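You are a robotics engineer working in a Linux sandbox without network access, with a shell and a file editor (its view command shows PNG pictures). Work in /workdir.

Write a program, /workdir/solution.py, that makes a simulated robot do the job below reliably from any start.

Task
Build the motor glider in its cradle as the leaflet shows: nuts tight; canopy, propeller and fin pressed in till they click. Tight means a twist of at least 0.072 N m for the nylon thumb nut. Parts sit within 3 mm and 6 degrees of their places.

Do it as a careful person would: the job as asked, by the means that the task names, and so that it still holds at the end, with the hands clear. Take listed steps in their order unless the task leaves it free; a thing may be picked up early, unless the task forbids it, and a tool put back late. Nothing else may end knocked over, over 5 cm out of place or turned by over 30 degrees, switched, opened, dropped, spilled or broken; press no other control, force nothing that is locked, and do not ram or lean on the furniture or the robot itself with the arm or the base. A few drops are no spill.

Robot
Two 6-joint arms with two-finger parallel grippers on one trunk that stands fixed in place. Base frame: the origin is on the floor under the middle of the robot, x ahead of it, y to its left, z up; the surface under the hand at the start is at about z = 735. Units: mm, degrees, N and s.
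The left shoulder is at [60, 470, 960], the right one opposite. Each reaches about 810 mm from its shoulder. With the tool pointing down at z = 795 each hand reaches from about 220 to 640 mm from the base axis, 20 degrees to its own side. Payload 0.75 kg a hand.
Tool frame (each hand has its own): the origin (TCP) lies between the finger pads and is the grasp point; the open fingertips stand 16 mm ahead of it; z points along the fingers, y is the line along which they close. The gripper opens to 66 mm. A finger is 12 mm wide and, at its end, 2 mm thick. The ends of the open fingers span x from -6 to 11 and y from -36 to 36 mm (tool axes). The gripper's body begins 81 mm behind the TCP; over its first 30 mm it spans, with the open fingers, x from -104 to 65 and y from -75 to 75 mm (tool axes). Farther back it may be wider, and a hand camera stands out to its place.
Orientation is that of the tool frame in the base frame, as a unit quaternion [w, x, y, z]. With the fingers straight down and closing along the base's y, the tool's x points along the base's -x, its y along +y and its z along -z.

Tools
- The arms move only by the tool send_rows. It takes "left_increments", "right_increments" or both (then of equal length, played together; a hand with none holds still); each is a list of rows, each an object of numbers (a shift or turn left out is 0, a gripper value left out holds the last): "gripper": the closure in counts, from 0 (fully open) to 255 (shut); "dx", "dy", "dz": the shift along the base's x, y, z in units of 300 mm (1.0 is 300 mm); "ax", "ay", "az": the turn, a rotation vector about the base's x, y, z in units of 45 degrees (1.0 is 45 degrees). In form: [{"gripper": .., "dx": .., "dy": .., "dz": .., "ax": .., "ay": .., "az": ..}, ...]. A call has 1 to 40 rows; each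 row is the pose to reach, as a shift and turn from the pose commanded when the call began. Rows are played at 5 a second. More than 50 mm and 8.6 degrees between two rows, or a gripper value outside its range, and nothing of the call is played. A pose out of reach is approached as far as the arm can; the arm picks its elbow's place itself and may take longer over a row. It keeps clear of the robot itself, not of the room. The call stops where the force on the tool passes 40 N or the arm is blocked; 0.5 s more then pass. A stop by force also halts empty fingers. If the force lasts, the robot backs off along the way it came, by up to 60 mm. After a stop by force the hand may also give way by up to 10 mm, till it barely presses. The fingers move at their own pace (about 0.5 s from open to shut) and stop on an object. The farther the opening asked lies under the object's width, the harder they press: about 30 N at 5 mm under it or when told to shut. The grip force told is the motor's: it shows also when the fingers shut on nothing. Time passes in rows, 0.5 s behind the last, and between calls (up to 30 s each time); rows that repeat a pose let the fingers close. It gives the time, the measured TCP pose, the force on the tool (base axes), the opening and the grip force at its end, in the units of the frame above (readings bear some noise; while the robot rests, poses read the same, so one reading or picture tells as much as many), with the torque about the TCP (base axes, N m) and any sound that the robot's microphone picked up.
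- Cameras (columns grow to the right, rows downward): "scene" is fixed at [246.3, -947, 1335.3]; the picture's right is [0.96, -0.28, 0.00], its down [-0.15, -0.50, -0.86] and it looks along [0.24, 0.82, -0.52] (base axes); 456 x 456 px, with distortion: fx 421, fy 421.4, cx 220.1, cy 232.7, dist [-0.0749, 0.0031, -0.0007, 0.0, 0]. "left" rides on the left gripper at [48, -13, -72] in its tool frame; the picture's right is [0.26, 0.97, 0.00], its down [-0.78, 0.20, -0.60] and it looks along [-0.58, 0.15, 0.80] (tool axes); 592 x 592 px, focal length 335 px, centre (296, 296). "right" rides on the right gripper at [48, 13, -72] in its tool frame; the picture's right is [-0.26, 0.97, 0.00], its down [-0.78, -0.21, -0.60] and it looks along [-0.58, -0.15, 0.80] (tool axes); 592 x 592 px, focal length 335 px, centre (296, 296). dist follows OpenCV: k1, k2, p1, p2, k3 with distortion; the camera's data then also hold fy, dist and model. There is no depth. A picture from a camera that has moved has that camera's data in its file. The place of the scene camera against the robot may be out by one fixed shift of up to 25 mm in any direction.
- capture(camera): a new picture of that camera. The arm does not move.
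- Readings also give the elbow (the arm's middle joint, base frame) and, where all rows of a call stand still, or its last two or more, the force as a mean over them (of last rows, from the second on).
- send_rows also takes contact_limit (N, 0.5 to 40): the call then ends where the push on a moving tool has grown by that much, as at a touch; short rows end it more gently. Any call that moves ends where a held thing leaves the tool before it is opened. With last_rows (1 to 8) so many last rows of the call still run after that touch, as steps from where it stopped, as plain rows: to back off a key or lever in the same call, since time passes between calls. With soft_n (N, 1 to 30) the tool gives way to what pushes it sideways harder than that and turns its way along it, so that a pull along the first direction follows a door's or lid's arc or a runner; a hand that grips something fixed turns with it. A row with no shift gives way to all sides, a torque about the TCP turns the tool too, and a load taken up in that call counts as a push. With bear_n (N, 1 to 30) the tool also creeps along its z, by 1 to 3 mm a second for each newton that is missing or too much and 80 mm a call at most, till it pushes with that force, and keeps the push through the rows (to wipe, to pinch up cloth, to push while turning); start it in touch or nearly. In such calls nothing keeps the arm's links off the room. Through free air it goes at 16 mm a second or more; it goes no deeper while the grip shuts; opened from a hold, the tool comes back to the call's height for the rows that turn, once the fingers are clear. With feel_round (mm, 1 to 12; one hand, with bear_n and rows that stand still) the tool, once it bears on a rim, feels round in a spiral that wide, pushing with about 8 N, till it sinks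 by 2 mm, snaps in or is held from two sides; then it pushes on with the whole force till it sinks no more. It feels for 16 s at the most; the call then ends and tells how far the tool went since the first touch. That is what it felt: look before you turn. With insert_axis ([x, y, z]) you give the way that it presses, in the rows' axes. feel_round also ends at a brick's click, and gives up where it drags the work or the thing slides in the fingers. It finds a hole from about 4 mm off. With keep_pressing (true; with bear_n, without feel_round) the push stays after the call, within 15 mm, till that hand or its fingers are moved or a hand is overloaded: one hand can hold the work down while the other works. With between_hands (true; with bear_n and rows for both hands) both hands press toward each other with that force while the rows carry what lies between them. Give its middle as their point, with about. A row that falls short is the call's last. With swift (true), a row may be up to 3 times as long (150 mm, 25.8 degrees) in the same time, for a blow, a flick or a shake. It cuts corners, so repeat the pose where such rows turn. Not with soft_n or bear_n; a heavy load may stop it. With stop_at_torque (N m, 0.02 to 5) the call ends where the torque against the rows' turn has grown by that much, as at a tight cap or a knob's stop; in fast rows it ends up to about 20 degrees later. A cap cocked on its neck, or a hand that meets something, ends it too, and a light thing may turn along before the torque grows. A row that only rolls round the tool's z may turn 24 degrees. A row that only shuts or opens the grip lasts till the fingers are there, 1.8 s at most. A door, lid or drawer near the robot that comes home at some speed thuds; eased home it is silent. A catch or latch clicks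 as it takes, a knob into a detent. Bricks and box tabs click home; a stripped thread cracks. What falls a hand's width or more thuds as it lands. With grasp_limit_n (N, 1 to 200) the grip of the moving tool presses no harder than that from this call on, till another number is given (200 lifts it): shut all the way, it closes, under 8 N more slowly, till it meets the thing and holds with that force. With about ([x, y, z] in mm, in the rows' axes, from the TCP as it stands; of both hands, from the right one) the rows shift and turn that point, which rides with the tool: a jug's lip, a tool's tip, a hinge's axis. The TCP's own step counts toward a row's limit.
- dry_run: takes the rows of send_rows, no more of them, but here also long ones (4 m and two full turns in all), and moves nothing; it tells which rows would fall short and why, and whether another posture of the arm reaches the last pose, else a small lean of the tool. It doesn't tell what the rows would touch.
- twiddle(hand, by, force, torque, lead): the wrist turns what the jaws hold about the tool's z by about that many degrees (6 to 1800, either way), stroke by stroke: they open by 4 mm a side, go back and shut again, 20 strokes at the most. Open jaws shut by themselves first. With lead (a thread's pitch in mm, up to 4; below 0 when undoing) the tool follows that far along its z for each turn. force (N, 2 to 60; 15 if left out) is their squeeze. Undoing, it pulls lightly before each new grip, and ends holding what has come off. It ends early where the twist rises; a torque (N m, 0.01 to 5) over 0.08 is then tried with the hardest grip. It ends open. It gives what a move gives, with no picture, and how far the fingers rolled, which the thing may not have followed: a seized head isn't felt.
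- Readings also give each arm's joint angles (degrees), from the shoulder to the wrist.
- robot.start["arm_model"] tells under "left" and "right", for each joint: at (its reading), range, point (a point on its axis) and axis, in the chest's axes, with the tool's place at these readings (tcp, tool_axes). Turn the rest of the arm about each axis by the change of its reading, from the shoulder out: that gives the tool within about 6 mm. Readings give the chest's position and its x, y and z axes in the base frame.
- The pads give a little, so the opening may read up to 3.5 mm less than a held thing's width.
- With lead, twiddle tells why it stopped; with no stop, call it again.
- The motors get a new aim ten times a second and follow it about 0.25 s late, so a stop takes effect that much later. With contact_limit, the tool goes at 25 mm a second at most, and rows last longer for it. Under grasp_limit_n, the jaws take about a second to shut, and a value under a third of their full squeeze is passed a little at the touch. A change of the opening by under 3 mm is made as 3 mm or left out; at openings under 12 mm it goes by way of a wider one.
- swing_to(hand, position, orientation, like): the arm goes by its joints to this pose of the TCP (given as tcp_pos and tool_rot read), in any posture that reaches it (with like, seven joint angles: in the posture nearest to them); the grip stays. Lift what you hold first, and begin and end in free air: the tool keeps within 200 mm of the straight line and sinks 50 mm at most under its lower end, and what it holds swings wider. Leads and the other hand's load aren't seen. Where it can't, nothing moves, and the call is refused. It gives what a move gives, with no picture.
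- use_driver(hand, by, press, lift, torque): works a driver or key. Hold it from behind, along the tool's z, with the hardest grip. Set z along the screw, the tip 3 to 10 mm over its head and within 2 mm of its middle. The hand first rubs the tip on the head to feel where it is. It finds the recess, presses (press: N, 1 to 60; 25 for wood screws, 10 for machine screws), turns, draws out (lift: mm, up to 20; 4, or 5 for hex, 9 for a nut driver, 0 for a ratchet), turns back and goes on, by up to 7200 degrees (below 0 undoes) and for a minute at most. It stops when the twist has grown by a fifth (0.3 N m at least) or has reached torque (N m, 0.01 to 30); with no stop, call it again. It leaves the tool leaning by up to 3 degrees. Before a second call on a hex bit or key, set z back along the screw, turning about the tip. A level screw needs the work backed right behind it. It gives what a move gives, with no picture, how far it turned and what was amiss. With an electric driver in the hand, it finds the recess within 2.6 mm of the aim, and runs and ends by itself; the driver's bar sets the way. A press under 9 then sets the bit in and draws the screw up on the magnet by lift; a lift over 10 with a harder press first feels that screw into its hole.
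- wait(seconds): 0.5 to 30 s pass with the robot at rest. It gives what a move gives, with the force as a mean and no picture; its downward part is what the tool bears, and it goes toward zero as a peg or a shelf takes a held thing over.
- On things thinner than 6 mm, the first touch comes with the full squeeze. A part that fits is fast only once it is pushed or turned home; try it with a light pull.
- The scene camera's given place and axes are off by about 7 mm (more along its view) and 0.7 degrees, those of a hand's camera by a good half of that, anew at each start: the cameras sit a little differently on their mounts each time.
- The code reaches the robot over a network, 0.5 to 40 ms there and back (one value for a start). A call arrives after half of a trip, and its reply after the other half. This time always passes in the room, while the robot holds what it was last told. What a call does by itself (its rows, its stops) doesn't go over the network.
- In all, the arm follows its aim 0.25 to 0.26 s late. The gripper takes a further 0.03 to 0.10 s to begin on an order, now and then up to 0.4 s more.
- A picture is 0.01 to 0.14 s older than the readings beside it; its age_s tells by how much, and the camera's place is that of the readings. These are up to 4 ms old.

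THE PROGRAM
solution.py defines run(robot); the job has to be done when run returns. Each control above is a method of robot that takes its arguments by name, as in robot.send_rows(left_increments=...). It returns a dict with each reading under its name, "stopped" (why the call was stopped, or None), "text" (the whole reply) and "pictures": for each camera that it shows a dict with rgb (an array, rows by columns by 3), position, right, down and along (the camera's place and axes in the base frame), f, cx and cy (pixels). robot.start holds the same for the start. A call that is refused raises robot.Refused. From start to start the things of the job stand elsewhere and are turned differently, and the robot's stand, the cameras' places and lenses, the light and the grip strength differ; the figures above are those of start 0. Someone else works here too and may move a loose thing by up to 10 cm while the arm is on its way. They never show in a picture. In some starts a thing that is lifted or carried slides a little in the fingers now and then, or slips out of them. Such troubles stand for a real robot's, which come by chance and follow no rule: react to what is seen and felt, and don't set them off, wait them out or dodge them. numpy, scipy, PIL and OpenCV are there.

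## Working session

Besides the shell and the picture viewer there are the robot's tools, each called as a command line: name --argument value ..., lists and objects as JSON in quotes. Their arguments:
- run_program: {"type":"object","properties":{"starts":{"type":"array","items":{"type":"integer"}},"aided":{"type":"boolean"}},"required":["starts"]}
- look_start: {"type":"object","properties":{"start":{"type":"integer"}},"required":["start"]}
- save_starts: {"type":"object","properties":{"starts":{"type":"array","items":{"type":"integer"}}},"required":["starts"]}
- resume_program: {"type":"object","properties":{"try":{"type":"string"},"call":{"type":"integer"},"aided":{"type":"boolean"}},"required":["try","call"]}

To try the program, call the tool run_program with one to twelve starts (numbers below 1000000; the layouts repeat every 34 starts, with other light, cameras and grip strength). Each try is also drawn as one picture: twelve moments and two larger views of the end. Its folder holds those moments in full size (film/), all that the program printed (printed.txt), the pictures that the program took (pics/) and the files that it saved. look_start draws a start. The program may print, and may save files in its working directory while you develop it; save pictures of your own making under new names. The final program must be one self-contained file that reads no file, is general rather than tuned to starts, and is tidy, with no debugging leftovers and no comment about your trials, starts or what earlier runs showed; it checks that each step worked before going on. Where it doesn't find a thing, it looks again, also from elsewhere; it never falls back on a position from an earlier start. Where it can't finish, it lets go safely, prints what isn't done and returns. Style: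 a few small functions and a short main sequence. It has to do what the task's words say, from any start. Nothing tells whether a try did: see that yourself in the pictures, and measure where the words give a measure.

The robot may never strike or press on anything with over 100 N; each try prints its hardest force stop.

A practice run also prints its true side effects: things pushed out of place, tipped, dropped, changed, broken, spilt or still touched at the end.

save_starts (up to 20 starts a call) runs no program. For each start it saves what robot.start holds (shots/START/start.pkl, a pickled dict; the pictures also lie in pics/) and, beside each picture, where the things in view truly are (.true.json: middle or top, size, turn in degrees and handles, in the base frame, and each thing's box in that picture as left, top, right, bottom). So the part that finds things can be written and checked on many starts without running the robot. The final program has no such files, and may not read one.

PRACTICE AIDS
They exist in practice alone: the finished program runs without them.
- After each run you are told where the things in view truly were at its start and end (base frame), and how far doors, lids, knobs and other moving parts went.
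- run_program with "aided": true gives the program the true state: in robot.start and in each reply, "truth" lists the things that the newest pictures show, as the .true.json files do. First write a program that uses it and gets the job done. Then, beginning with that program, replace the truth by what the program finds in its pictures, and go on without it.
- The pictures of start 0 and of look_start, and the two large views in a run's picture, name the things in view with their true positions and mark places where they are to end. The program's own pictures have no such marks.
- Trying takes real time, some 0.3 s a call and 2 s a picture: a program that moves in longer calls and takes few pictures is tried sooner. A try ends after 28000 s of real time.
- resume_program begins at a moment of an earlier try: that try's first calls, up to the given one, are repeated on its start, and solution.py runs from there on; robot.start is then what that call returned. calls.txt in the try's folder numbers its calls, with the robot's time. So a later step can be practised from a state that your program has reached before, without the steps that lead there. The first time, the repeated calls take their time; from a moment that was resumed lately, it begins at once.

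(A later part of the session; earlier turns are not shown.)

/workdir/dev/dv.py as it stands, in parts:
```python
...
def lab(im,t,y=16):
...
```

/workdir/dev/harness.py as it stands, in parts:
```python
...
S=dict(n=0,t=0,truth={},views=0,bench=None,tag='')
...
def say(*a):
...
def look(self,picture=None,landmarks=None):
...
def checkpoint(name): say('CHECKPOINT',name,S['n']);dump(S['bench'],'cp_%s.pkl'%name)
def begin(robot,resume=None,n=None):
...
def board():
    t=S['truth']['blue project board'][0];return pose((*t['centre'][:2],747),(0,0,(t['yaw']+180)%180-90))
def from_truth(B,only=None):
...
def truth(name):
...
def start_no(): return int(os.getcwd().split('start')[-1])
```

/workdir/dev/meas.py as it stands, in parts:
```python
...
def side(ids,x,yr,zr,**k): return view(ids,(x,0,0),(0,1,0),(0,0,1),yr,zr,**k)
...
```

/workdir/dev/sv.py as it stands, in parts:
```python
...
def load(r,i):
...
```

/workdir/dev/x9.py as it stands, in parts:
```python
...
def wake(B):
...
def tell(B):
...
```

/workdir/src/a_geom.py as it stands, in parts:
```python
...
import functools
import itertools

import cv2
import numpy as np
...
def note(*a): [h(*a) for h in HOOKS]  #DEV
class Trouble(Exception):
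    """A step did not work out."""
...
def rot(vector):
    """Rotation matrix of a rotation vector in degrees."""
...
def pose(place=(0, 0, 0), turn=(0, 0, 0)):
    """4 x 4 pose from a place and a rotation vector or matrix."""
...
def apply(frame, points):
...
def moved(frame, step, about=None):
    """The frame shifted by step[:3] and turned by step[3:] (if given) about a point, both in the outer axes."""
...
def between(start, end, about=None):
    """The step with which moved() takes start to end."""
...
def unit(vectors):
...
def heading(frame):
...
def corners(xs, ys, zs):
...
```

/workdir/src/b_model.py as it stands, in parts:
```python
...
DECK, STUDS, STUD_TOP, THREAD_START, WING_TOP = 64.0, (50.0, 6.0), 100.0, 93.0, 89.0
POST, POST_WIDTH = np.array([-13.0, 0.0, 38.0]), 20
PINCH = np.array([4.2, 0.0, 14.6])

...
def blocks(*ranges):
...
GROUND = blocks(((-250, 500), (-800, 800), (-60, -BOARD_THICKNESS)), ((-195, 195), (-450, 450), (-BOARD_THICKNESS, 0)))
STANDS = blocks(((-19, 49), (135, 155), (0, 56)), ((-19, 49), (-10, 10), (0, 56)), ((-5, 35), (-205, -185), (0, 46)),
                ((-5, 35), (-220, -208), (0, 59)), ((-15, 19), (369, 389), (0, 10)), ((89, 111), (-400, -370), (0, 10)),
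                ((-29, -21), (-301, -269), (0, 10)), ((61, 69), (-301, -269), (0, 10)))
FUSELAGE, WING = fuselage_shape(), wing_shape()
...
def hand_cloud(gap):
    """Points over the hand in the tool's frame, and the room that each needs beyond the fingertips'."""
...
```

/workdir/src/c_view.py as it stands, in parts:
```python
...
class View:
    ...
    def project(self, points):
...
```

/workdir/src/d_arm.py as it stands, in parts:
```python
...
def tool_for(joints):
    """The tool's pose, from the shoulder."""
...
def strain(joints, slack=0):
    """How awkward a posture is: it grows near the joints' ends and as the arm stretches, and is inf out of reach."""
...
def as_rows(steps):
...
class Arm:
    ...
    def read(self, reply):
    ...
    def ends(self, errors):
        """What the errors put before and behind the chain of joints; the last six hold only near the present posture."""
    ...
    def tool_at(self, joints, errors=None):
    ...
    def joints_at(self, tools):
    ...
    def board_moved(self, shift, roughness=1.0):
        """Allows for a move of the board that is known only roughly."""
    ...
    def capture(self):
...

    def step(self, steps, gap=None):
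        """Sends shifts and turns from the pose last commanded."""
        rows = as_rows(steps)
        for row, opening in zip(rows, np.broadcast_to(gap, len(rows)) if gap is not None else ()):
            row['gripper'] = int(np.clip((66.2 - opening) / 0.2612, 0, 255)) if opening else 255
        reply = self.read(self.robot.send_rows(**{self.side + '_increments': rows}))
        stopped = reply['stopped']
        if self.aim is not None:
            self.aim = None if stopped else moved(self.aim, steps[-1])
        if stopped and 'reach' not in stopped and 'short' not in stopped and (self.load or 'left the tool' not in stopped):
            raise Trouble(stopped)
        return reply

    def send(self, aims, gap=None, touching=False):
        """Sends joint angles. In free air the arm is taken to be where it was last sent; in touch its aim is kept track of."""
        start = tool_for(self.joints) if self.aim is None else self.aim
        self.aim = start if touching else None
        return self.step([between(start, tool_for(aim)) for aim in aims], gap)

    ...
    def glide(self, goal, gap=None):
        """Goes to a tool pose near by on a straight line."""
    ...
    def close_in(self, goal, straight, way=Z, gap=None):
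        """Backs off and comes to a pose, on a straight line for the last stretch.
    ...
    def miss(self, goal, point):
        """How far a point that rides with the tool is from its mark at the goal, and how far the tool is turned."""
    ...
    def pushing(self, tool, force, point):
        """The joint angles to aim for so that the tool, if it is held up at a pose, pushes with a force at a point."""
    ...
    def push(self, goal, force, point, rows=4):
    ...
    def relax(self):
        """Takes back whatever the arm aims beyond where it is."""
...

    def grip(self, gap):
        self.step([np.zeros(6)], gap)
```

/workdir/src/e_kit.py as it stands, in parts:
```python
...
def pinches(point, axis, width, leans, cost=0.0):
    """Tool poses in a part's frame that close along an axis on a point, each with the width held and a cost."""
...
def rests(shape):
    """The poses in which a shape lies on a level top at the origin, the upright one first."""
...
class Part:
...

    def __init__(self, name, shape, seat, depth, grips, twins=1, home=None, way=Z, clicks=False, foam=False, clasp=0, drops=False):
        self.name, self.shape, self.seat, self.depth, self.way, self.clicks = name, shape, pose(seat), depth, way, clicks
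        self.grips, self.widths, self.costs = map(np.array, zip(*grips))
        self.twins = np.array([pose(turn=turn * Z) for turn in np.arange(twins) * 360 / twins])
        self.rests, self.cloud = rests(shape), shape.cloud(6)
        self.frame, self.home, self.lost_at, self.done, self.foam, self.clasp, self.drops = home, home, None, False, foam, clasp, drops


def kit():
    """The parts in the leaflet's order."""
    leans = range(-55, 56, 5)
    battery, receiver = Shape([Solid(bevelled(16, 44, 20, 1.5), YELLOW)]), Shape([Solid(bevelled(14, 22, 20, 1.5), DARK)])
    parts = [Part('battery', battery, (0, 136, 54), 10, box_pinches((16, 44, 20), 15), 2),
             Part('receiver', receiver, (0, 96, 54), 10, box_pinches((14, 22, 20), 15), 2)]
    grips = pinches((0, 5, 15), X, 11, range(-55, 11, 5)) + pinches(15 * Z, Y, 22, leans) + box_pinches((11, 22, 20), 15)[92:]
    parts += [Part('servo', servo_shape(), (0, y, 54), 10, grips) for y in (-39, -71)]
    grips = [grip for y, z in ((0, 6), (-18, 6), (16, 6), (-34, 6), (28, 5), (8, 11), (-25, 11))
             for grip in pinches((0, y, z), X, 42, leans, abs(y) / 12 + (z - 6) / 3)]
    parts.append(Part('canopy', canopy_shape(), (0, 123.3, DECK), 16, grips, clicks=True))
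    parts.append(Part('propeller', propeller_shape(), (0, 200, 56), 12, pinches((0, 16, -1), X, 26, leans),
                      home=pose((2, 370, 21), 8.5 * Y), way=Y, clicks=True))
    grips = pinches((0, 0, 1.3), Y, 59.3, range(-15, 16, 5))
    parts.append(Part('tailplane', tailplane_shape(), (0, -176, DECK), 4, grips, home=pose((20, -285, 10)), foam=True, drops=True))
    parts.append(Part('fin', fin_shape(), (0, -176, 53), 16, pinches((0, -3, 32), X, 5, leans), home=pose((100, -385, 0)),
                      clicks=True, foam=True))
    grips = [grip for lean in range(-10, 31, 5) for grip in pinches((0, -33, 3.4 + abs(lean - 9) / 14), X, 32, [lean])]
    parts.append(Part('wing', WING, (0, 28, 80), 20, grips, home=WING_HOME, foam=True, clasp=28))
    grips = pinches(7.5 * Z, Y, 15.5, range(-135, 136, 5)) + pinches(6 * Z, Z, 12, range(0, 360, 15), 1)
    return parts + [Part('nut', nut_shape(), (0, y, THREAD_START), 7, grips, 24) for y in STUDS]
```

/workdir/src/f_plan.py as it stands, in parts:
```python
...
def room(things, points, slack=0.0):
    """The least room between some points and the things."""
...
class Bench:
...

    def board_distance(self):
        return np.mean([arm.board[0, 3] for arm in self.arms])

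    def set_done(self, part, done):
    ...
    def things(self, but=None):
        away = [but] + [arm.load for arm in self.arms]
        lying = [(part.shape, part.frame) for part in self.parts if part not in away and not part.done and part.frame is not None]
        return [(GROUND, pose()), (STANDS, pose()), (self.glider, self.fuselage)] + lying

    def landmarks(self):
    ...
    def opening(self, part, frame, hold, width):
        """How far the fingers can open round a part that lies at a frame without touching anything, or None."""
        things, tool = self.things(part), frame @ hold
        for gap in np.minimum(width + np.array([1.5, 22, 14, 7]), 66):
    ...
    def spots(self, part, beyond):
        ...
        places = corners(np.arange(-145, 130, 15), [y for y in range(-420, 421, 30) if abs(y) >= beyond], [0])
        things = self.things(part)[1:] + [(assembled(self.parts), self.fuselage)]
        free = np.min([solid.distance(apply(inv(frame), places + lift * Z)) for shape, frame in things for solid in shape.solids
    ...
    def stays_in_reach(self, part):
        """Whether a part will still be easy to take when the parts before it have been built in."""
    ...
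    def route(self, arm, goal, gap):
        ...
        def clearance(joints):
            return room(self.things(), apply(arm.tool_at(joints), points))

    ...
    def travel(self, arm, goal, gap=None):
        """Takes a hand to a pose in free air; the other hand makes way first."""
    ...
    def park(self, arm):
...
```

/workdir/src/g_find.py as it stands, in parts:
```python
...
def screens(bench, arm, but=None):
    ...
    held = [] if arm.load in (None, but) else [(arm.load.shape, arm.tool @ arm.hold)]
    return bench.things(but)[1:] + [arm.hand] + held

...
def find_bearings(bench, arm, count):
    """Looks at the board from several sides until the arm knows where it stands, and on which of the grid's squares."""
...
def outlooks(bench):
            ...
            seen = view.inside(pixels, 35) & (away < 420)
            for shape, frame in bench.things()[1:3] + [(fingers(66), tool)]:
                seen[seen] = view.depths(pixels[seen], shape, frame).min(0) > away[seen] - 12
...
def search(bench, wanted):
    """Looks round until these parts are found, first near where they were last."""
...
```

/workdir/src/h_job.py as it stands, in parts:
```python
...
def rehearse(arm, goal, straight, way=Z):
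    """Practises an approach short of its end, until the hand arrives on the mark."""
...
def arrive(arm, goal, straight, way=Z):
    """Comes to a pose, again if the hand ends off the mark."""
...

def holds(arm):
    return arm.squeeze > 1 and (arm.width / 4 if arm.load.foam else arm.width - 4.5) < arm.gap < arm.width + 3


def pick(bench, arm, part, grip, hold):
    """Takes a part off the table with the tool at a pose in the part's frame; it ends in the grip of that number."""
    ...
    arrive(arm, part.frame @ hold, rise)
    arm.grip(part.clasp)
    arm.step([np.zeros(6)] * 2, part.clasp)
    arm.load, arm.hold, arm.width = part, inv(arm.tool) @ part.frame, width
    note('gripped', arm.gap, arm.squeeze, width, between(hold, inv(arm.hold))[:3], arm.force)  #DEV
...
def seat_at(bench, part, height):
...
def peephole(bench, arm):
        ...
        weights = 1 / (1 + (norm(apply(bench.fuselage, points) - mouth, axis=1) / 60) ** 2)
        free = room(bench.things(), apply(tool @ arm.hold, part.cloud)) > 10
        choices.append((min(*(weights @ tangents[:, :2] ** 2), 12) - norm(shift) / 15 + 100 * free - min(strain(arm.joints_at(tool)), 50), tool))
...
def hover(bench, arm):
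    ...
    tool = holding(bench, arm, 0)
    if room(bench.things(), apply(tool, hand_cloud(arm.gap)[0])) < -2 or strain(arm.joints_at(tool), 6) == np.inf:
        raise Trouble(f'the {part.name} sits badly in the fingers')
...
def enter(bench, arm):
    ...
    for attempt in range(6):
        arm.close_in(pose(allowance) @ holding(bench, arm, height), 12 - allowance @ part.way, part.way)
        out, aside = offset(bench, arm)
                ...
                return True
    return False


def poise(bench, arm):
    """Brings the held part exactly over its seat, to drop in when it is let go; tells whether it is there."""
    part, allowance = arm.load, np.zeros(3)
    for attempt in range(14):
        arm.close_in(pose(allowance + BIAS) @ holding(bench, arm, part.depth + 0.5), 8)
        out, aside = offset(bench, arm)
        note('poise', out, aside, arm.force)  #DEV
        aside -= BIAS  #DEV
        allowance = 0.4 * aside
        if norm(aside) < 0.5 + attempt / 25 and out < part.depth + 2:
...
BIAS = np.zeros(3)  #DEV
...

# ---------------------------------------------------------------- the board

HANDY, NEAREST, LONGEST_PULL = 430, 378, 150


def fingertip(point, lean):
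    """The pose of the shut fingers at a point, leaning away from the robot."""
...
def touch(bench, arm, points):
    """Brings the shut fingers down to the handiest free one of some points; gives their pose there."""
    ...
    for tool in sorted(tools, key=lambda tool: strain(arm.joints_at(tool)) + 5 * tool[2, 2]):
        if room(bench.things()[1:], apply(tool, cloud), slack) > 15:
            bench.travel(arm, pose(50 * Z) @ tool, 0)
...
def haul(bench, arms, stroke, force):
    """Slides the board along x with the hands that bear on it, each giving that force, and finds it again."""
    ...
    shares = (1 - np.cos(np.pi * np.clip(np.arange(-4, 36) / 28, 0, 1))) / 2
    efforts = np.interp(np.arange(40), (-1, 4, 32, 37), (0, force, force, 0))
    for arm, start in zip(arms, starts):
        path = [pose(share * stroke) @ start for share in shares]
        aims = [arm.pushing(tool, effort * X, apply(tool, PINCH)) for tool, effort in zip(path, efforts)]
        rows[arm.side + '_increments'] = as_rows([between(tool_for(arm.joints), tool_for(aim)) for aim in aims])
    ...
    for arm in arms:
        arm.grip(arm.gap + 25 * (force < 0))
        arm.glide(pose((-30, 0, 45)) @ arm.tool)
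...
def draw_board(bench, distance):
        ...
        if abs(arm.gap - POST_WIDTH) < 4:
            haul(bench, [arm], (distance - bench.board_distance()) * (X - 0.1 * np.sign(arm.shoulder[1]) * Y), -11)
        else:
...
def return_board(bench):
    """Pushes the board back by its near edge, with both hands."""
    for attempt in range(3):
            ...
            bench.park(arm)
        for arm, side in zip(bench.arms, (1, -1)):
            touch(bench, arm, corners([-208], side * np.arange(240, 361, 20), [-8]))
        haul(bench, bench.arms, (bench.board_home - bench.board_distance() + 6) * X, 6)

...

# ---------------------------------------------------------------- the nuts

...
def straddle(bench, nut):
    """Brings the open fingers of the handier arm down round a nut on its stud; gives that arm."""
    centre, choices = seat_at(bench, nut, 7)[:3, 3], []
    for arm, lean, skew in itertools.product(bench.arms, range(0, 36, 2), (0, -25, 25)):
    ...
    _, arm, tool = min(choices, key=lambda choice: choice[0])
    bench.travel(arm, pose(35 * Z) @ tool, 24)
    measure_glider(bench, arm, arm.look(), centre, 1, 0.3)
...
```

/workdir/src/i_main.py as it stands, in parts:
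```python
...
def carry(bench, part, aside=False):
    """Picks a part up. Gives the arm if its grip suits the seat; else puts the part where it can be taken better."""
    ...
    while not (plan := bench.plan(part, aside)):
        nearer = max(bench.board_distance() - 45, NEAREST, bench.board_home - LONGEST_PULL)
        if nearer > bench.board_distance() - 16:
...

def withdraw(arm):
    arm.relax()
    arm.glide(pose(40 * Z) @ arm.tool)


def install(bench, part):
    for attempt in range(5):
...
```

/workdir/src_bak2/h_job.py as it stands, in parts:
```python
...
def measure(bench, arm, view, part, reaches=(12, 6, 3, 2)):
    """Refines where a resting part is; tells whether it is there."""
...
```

View /workdir/pics/m.png

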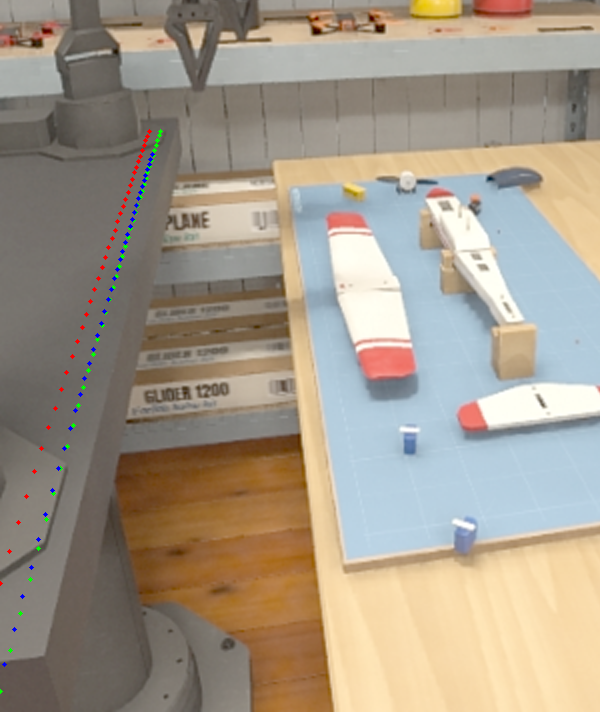

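```bash
cd /workdir; cp -r src src_bak5
python - <<'E'
import re
def sub(f,a,b,n=1):
    p='/workdir/src/'+f;s=open(p).read();assert s.count(a)>=1,(f,a);open(p,'w').write(s.replace(a,b) if n==0 else s.replace(a,b,n))
sub('b_model.py',"STANDS = blocks(","BEAM = blocks(((-100, 188), (-700, 700), (750, 837)))\nSTANDS = blocks(")
sub('b_model.py',"((-29, -21), (-301, -269), (0, 10)), ((61, 69), (-301, -269), (0, 10)))","((-29, -21), (-301, -269), (0, 10)), ((61, 69), (-301, -269), (0, 10)), ((-142, -88), (-18, 18), (0, 12)))")
sub('f_plan.py',"""        return [(GROUND, pose()), (STANDS, pose()), (self.glider, self.fuselage)] + lying
""","""        return [(STANDS, pose()), (self.glider, self.fuselage)] + lying

    def obstacles(self, but=None):
        return [(GROUND, pose()), (BEAM, inv(self.arms[0].board))] + self.things(but)
""")
sub('f_plan.py',"things, tool = self.things(part), frame @ hold","things, tool = self.obstacles(part), frame @ hold")
sub('f_plan.py',"things = self.things(part)[1:] + [(assembled","things = self.things(part) + [(assembled")
sub('f_plan.py',"return room(self.things(), apply(arm.tool_at(joints), points))","return room(self.obstacles(), apply(arm.tool_at(joints), points))")
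sub('g_find.py',"bench.things(but)[1:]","bench.things(but)")
sub('g_find.py',"bench.things()[1:3]","bench.things()[:2]")
sub('h_job.py',"free = room(bench.things(), apply","free = room(bench.obstacles(), apply")
sub('h_job.py',"if room(bench.things(), apply(tool, hand_cloud","if room(bench.obstacles(), apply(tool, hand_cloud")
sub('h_job.py',"if room(bench.things()[1:], apply(tool, cloud), slack) > 15:","if room(bench.obstacles()[1:], apply(tool, cloud), slack) > 5:")
# step: carry on after a false alarm
s=open('/workdir/src/d_arm.py').read()
a=s.index("    def step(self");b=s.index("    def send(self")
s=s[:a]+'''    def holds(self):
        least = self.width / 4 if self.load.foam else self.width - 4.5
        return self.squeeze > 1 and least < self.gap < self.width + 3

    def step(self, steps, gap=None, **options):
        """Sends shifts and turns from the pose last commanded. Foam that gives in the grip is reported as lost; then it goes on."""
        start, rows, gaps = tool_for(self.joints) if self.aim is None else self.aim, as_rows(steps), np.broadcast_to(gap, len(steps))
        for row, opening in zip(rows, gaps if gap is not None else ()):
            row['gripper'] = int(np.clip((66.2 - opening) / 0.2612, 0, 255)) if opening else 255
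        reply = self.read(self.robot.send_rows(**{self.side + '_increments': rows}, **options))
        stopped = reply['stopped'] or ''
        if self.aim is not None:
            self.aim = tool_for(self.joints) if stopped else moved(self.aim, steps[-1])
        if 'left the tool' in stopped and (self.load is None or self.holds()):
            rest, row = np.array([between(tool_for(self.joints), moved(start, step)) for step in steps]), int(re.search(r'\\d+', stopped)[0])
            done = min(range(max(row - 3, 1), row + 1), key=lambda index: norm(rest[index - 1]))
            return self.step(rest[done:], None if gap is None else gaps[done:]) if done < len(rest) else reply
        if stopped and 'reach' not in stopped and 'short' not in stopped:
            raise Trouble(stopped)
        return reply

'''+s[b:]
s=s.replace('''    def grip(self, gap):
        self.step([np.zeros(6)], gap)''','''    def grip(self, gap, force=200):
        self.step([np.zeros(6)], gap, grasp_limit_n=force)''')
open('/workdir/src/d_arm.py','w').write(s)
sub('a_geom.py',"import itertools\n","import itertools\nimport re\n")
sub('h_job.py','''def holds(arm):
    return arm.squeeze > 1 and (arm.width / 4 if arm.load.foam else arm.width - 4.5) < arm.gap < arm.width + 3


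''','')
sub('h_job.py',"holds(arm)","arm.holds()",0)
sub('h_job.py',"""    arm.grip(part.clasp)
    arm.step([np.zeros(6)] * 2, part.clasp)
""","""    arm.grip(0, part.squeeze)
    arm.step([np.zeros(6)] * 2)
""")
sub('e_kit.py',"clasp=0, drops","squeeze=200, drops")
sub('e_kit.py',"self.clasp, self.drops = home, home, None, False, foam, clasp, drops","self.squeeze, self.drops = home, home, None, False, foam, squeeze, drops")
sub('e_kit.py',"clasp=28","squeeze=7")
sub('h_job.py',"    return False\n\n\nBIAS = np.zeros(3)  #DEV\n","    return False\n\n\n")
sub('h_job.py',"pose(allowance + BIAS)","pose(allowance)")
sub('h_job.py',"        aside -= BIAS  #DEV\n","")
# push back on the empty holders
sub('h_job.py',"aims = [arm.pushing(tool, effort * X, apply","aims = [arm.pushing(tool, effort * force, apply")
sub('h_job.py',"(0, force, force, 0))","(0, 1, 1, 0))")
sub('h_job.py',"arm.grip(arm.gap + 25 * (force < 0))","arm.grip(arm.gap + 25 * (force[0] < 0))")
sub('h_job.py',"* Y), -11)","* Y), -11 * X)")
sub('h_job.py','"""Pushes the board back by its near edge, with both hands."""','"""Pushes the board back with both hands, by the holders at its ends."""')
sub('h_job.py',"""        for arm, side in zip(bench.arms, (1, -1)):
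            touch(bench, arm, corners([-208], side * np.arange(240, 361, 20), [-8]))
        haul(bench, bench.arms, (bench.board_home - bench.board_distance() + 6) * X, 6)""","""        for arm, points in zip(bench.arms, PUSH_POINTS):
            touch(bench, arm, points)
        haul(bench, bench.arms, (bench.board_home - bench.board_distance() + 8) * X, 7 * X - 2 * Z)""")
sub('h_job.py',"HANDY, NEAREST, LONGEST_PULL = 430, 378, 150\n","HANDY, NEAREST, LONGEST_PULL = 430, 385, 150\nPUSH_POINTS = np.array([[(-29, 379, 0), (-33, 145, 0)], [(-43, -285, 0), (75, -385, 0)]])\n")
E
cd dev; python - <<'E'
from sv import *
# wing rest and holders: draw STANDS on views
ims=[]
for run,i in (('042_start42',15),('042_start42',20),('043_start91',27),('043_start91',22),('043_start40',20),('043_start40',27)):
    try: B,arm,v,d=load(run,i)
    except Exception as e: print(e);continue
    im=(255*(d['pic']['rgb'][:,:,::-1]/255.)**.7).astype('u1').copy()
    for s in STANDS.solids:
        for a,b in s.ends:
            if (apply(inv(v.camera),[a,b])[:,2]>10).all():
                p,q=v.project(np.array([a,b]));cv2.line(im,tuple(int(x) for x in p),tuple(int(x) for x in q),(0,255,0),1)
    ims.append(lab(cv2.resize(im,(500,500)),str(i)))
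ims+=[0*ims[0]]*(6-len(ims))
cv2.imwrite('/workdir/pics/m.png',np.vstack([np.hstack(ims[:3]),np.hstack(ims[3:])]))
E
```

```text
(no output)
```

View /workdir/pics/m.png

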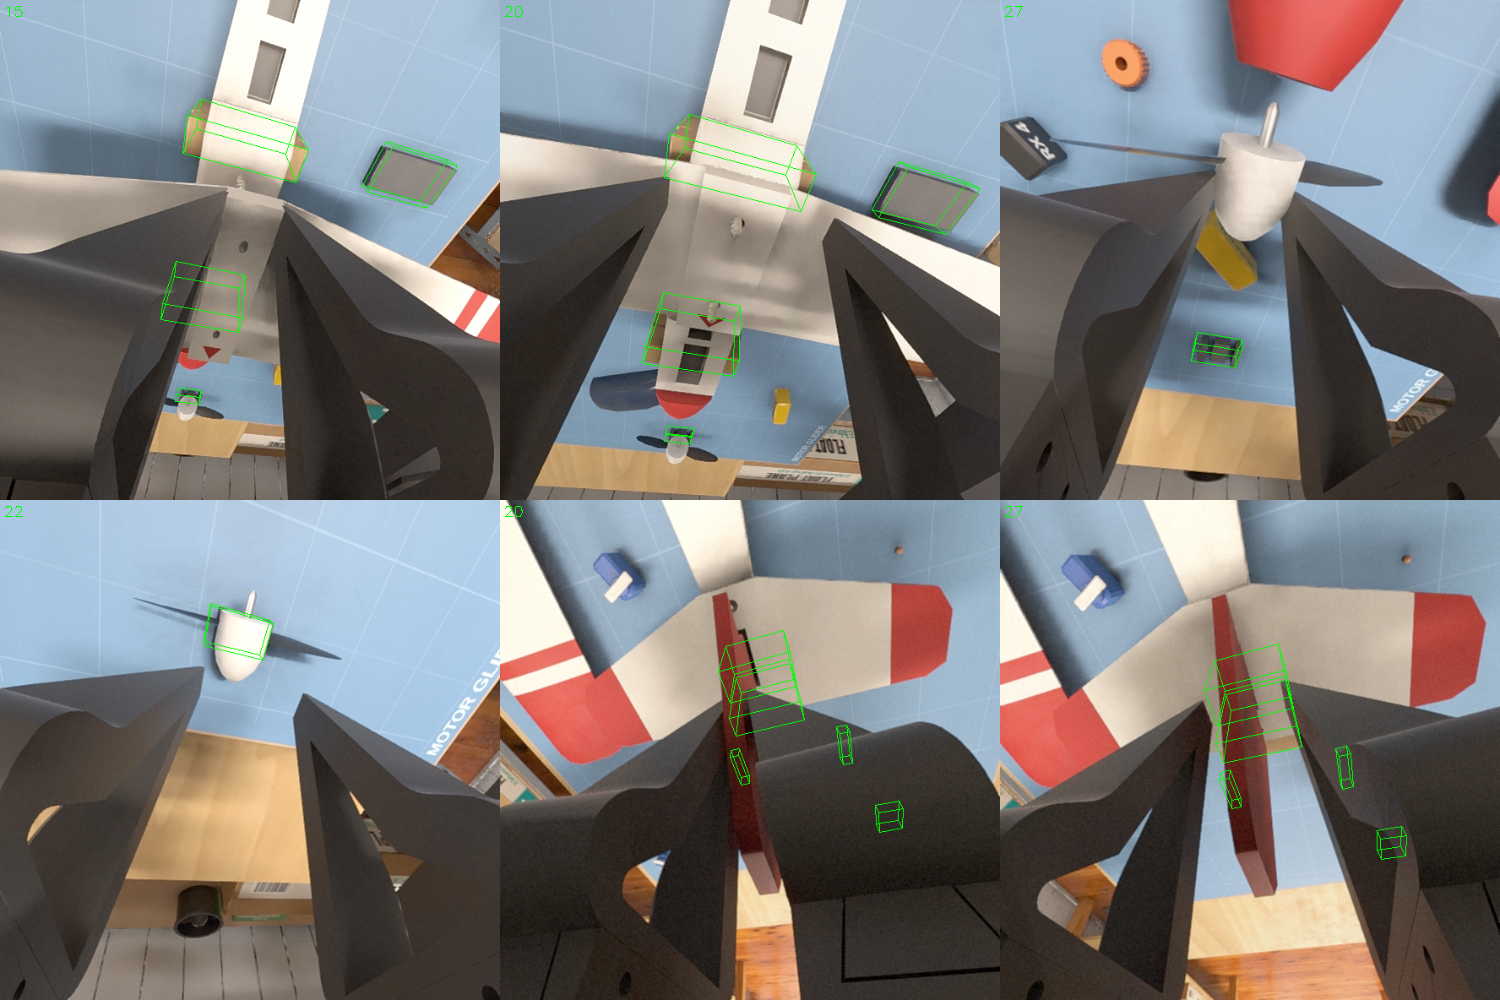

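```bash
cd /workdir; python - <<'E'
s=open('/workdir/src/h_job.py').read()
a=s.index("HANDY, NEAREST");b=s.index("# ---------------------------------------------------------------- the nuts")
s=s[:a]+'''HANDY, NEAREST, LONGEST_PULL = 430, 385, 150
MIDDLE_POST = [((-13, 0, 38), 20, 40)]
END_HOLDERS = [((-10, 379, 3), 20, 10), ((-13, 145, 38), 20, 40)], [((-25, -285, 3), 32, 10), ((96, -385, 3), 30, 20)]


def take_hold(bench, arm, handles):
    """Grips the first free one of some fixtures of the board, each a point with a width and a lean; tells whether it has."""
    for point, width, lean in handles:
        tool, (cloud, slack) = fingertip(np.array(point), lean), hand_cloud(width + 20)
        way = -tool[:3, 2]
        if room(bench.obstacles()[1:], apply(tool, cloud), slack) > 1:
            bench.travel(arm, pose(50 * way + 15 * Z) @ tool, width + 20)
            arm.look()
            rehearse(arm, pose(25 * way) @ tool, 12, way)
            arrive(arm, tool, 25, way)
            arm.grip(0)
            note('handle', arm.side, arm.gap, arm.miss(tool, point))  #DEV
            if abs(arm.gap - width) < 4:
                return True
            arm.glide(pose(45 * way) @ arm.tool, width + 20)
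    return False


def haul(bench, arms, stroke, force):
    """Slides the board with the hands that hold it, each giving that force along x, and finds it again."""
    starts, rows = [arm.tool for arm in arms], {}
    shares = (1 - np.cos(np.pi * np.clip(np.arange(-4, 36) / 28, 0, 1))) / 2
    efforts = np.interp(np.arange(40), (-1, 4, 32, 37), (0, force, force, 0))
    for arm, start in zip(arms, starts):
        path = [pose(share * stroke) @ start for share in shares]
        aims = [arm.pushing(tool, effort * X, apply(tool, PINCH)) for tool, effort in zip(path, efforts)]
        rows[arm.side + '_increments'] = as_rows([between(tool_for(arm.joints), tool_for(aim)) for aim in aims])
    reply = bench.robot.send_rows(**rows)
    for arm in arms:
        arm.read(reply)
    shift = np.mean([(arm.tool - start)[:3, 3] for arm, start in zip(arms, starts)], 0) * (1, 1, 0)
    note('stroke', [between(start, arm.tool) for arm, start in zip(arms, starts)], arms[0].force)  #DEV
    for arm in bench.arms:
        arm.board_moved(shift)
    for arm in arms:
        arm.grip(arm.gap + 20)
        arm.glide(pose(-45 * arm.tool[:3, 2] + 10 * Z) @ arm.tool)
    for part in bench.parts:
        if part.frame is not None and apply(part.frame, part.cloud)[:, 2].min() < -3:
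            part.frame, part.lost_at = None, part.frame[:3, 3] - shift
    for arm in bench.arms:
        find_bearings(bench, arm, 1)
    note('board', [arm.board[:3, 3] for arm in bench.arms], [heading(arm.board) for arm in bench.arms])  #DEV


def draw_board(bench, distance):
    """Draws the board nearer by the cradle's middle post."""
    arm = max(bench.arms, key=lambda arm: arm.joints_at(fingertip(MIDDLE_POST[0][0], 40))[2])
    for attempt in range(3):
        if bench.board_distance() > distance + 16 + 18 * (distance == HANDY) and take_hold(bench, arm, MIDDLE_POST):
            haul(bench, [arm], (distance - bench.board_distance()) * (X - 0.1 * np.sign(arm.shoulder[1]) * Y), -11)


def return_board(bench):
    """Pushes the board back to where it stood, by the holders near its ends."""
    for attempt in range(3):
        stroke = (bench.board_home - bench.board_place()) * (1, 1, 0)
        if norm(stroke) < 20:
            return
        for arm in bench.arms:
            bench.park(arm)
        arms = [arm for arm, handles in zip(bench.arms, END_HOLDERS) if take_hold(bench, arm, handles)]
        if arms:
            haul(bench, arms, stroke, 12 * unit(stroke)[0] / len(arms))
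    raise Trouble('the board is not back in its place')


def hold_board(bench, arm):
    """Presses the board down with the shut fingers, so that it stays put under a push from the side."""
    cloud, slack = hand_cloud(0)
    tools = [fingertip(point, lean) for point in corners(np.arange(-30, 91, 15), np.arange(-390, -239, 15), [0]) for lean in (0, 10, 20)]
    for tool in sorted(tools, key=lambda tool: strain(arm.joints_at(tool)) + 5 * tool[2, 2]):
        if room(bench.things(), apply(tool, cloud), slack) > 15:
            touch(bench, arm, tool)
            arm.push(tool, -25 * Z, apply(tool, PINCH))
            return


'''+s[b:]
s=s.replace('''# ---------------------------------------------------------------- the board
''','''def fingertip(point, lean, azimuth=0):
    """The pose of the shut fingers at a point, leaning away from the robot."""
    turn = rot(azimuth * Z) @ rot((180 - lean) * Y)
    return pose(point - turn @ PINCH, turn)


def touch(bench, arm, tool):
    """Brings the shut fingers down to a pose."""
    bench.travel(arm, pose(40 * Z) @ tool, 0)
    arm.look()
    rehearse(arm, pose(15 * Z) @ tool, 10)
    arm.close_in(tool, 15)


def handiest(bench, point):
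    """The arm that comes down on a point most upright, and its pose there."""
    choices = []
    for arm, lean, skew in itertools.product(bench.arms, range(0, 36, 2), (0, -25, 25)):
        tool = fingertip(point, lean, arm.joints_at(fingertip(point, 0))[0] + skew)
        choices.append((lean + abs(skew) / 5 + 2 * strain(arm.joints_at(pose(20 * Z) @ tool)), arm, tool))
    return min(choices, key=lambda choice: choice[0])[1:]


def tamp(bench, part):
    """Presses on top of a part that lies in its seat, until it clicks if it is one that does; gives the arm and whether it did."""
    crown = apply(seat_at(bench, part, 0), part.crown)
    arm, tool = handiest(bench, crown)
    touch(bench, arm, pose(Z) @ tool)
    for force in np.arange(5, 27, 3) if part.clicks else [4]:
        clicked = bool(arm.push(tool, -force * Z, crown, 2).get('heard'))
        note('tamp', force, arm.miss(tool, crown)[:3], arm.force)  #DEV
        if clicked or norm(arm.miss(tool, crown)[:2]) > 6:
            break
    withdraw(arm)
    return arm, clicked


def withdraw(arm):
    arm.relax()
    arm.glide(pose(40 * Z) @ arm.tool)


# ---------------------------------------------------------------- the board
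''')
a=s.index("    centre, choices = seat_at(bench, nut, 7)");b=s.index("    bench.travel(arm, pose(35 * Z) @ tool, 24)")
s=s[:a]+'''    centre = seat_at(bench, nut, 7)[:3, 3]
    arm, tool = handiest(bench, centre)
    tool = tool @ pose(1.2 * X)
'''+s[b:]
open('/workdir/src/h_job.py','w').write(s)
def sub(f,a,b,n=1):
    p='/workdir/src/'+f;s=open(p).read();assert s.count(a)>=1,(f,a);open(p,'w').write(s.replace(a,b) if n==0 else s.replace(a,b,n))
sub('b_model.py',"POST, POST_WIDTH = np.array([-13.0, 0.0, 38.0]), 20\n","")
sub('f_plan.py',"""    def board_distance(self):
        return np.mean([arm.board[0, 3] for arm in self.arms])
""","""    def board_place(self):
        return np.mean([arm.board[:3, 3] for arm in self.arms], 0)

    def board_distance(self):
        return self.board_place()[0]
""")
sub('i_main.py',"bench.board_home - LONGEST_PULL","bench.board_home[0] - LONGEST_PULL")
sub('i_main.py','''def withdraw(arm):
    arm.relax()
    arm.glide(pose(40 * Z) @ arm.tool)


''','')
sub('e_kit.py',"        self.rests, self.cloud = rests(shape), shape.cloud(6)\n","        self.rests, self.cloud = rests(shape), shape.cloud(6)\n        self.crown = np.array([0, -5, shape.high[2]])\n")
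E
cat > dev/x12.py <<'E'
from harness import *
import i_main,h_job
from i_main import *
from x9 import wake,tell
import x10
from x10 import tr
def search(B,parts):
    S['truth'].clear();B.robot.capture(camera='scene');from_truth(B)
i_main.search=search
db=h_job.draw_board
def draw(B,d):
    db(B,d);search(B,0)
i_main.draw_board=draw
def rollof(B,tag):
    B.robot.capture(camera='scene');t=[t for t in truth('glider prop')][0];h=(t[3][1]-t[3][0])/2
    say('ROLL',tag,round(np.degrees(np.arcsin(min(h/55.5,1)))-13.5,1),t[0].round(1),t[3])
def proptest(B,variants):
    p=B.parts[5];arm=B.arms[0]
    for y,z,lean,gap,force in variants:
        p.frame=p.home;hold=[g[0] for g in pinches((0,y,z),X,26,[lean])];hold=min(hold,key=lambda h:strain(arm.joints_at(p.frame@h))+1e-3*np.random.rand()) if 0 else hold[1]
        say('VARIANT',y,z,lean,gap,force,(p.frame@hold)[:3,2],strain(arm.joints_at(p.frame@hold)),room([(p.shape,inv(hold))],hand_cloud(gap)[0]))
        B.travel(arm,pose(30*Z)@p.frame@hold@pose(-25*Z),gap);measure(B,arm,arm.look(),p);rehearse(arm,pose(22*Z)@p.frame@hold,20);rollof(B,'before')
        arrive(arm,p.frame@hold,20);rollof(B,'arrived');arm.grip(0,force);arm.step([np.zeros(6)]*2);rollof(B,'gripped %.1f %.1f'%(arm.gap,arm.squeeze));arm.look()
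        if force<200: arm.grip(0);arm.step([np.zeros(6)]*2);rollof(B,'hard %.1f'%arm.gap)
        arm.grip(gap);arm.glide(pose(35*Z)@arm.tool);rollof(B,'left')
V={102:[(16,-1,-5,48,200),(16,-1,-5,48,5),(19,-1,-15,48,200),(16,-1,-20,34,200)],108:[(19,-1,-15,48,5),(16,-4,-15,48,200),(16,0,-15,48,200),(16,-1,-5,48,200)],
   122:[(16,-1,-25,48,200),(16,-1,15,48,200),(16,-1,-5,48,200),(20,-1,-5,48,200)]}
WI={37:7,42:5,59:10,43:7,44:4}
PLAN={37:(8,9),42:(8,10),59:(8,9),43:(8,10),44:(8,9),45:(5,6),68:(4,),46:(5,6)}
def run(robot):
    k=start_no();R,B=begin(robot)
    if k in WI: B.parts[8].squeeze=WI[k]
    try:
        wake(B);B.board_home=B.board_place();checkpoint('seen')
        if k in V: search(B,0);return proptest(B,V[k])
        draw(B,HANDY);checkpoint('pulled');say(S['truth']['blue project board'][0]);tell(B)
        if k==68:
            h_job.press0=h_job.press
            def press(bench,arm):
                arm.load.clicks=False;r=h_job.press0(bench,arm);arm.load.clicks=True;return True
            i_main.press=press
        for i in PLAN[k]:
            if i==8:
                for nut in B.parts[9:]:
                    for _ in range(3):
                        if B.parts.index(nut) in PLAN[k] and not B.stays_in_reach(nut): carry(B,nut,True)
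            try: install(B,B.parts[i])
            except Trouble as t:
                say('TROUBLE',t)
                if i!=5: raise
                B.set_done(B.parts[i],True)
            tell(B)
        if k==68: say(tamp(B,B.parts[4])[1]);tell(B)
        if 8 not in PLAN[k]: return_board(B);tell(B);say(S['truth']['blue project board'][0])
    except Trouble as t: say('TROUBLE',t);print('TROUBLE',t)
E
sed -i 's/from x[0-9]* import/from x12 import/' solution.py; cd dev; python - <<'E'
from sv import *
B,arm,v,d=load('043_start45',13)
for H in (MIDDLE_POST,*END_HOLDERS):
    for point,width,lean in H:
        tool,(c,s)=fingertip(np.array(point),lean),hand_cloud(width+20)
        print(point,[round(room([t],apply(tool,c),s),1) for t in B.obstacles()],[strain(a.joints_at(tool)).round(1) for a in B.arms])
import x12
print([g[0][:3,2] for g in pinches((0,16,-1),X,26,[-15])])
E
```

```text
(-13, 0, 38) [25.0, 25.0, np.float64(10.0), np.float64(3.3), 25.0, 25.0, 25.0, np.float64(25.0)] [np.float64(0.4), np.float64(0.3)]
(-10, 379, 3) [np.float64(2.4), 25.0, np.float64(10.0), 25.0, np.float64(-0.7), 25.0, 25.0, 25.0] [np.float64(0.5), np.float64(inf)]
(-13, 145, 38) [25.0, 25.0, np.float64(10.0), np.float64(3.4), 25.0, 25.0, 25.0, np.float64(25.0)] [np.float64(0.2), np.float64(inf)]
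(-25, -285, 3) [np.float64(2.4), 25.0, np.float64(9.7), np.float64(21.7), 25.0, np.float64(-2.2), 25.0, np.float64(25.0)] [np.float64(inf), np.float64(0.4)]
(96, -385, 3) [np.float64(1.6), 25.0, np.float64(10.0), 25.0, 25.0, np.float64(23.9), np.float64(-4.1), 25.0] [np.float64(inf), np.float64(0.6)]
[array([ 0.  , -0.26, -0.97]), array([ 0.  , -0.26, -0.97])]
```

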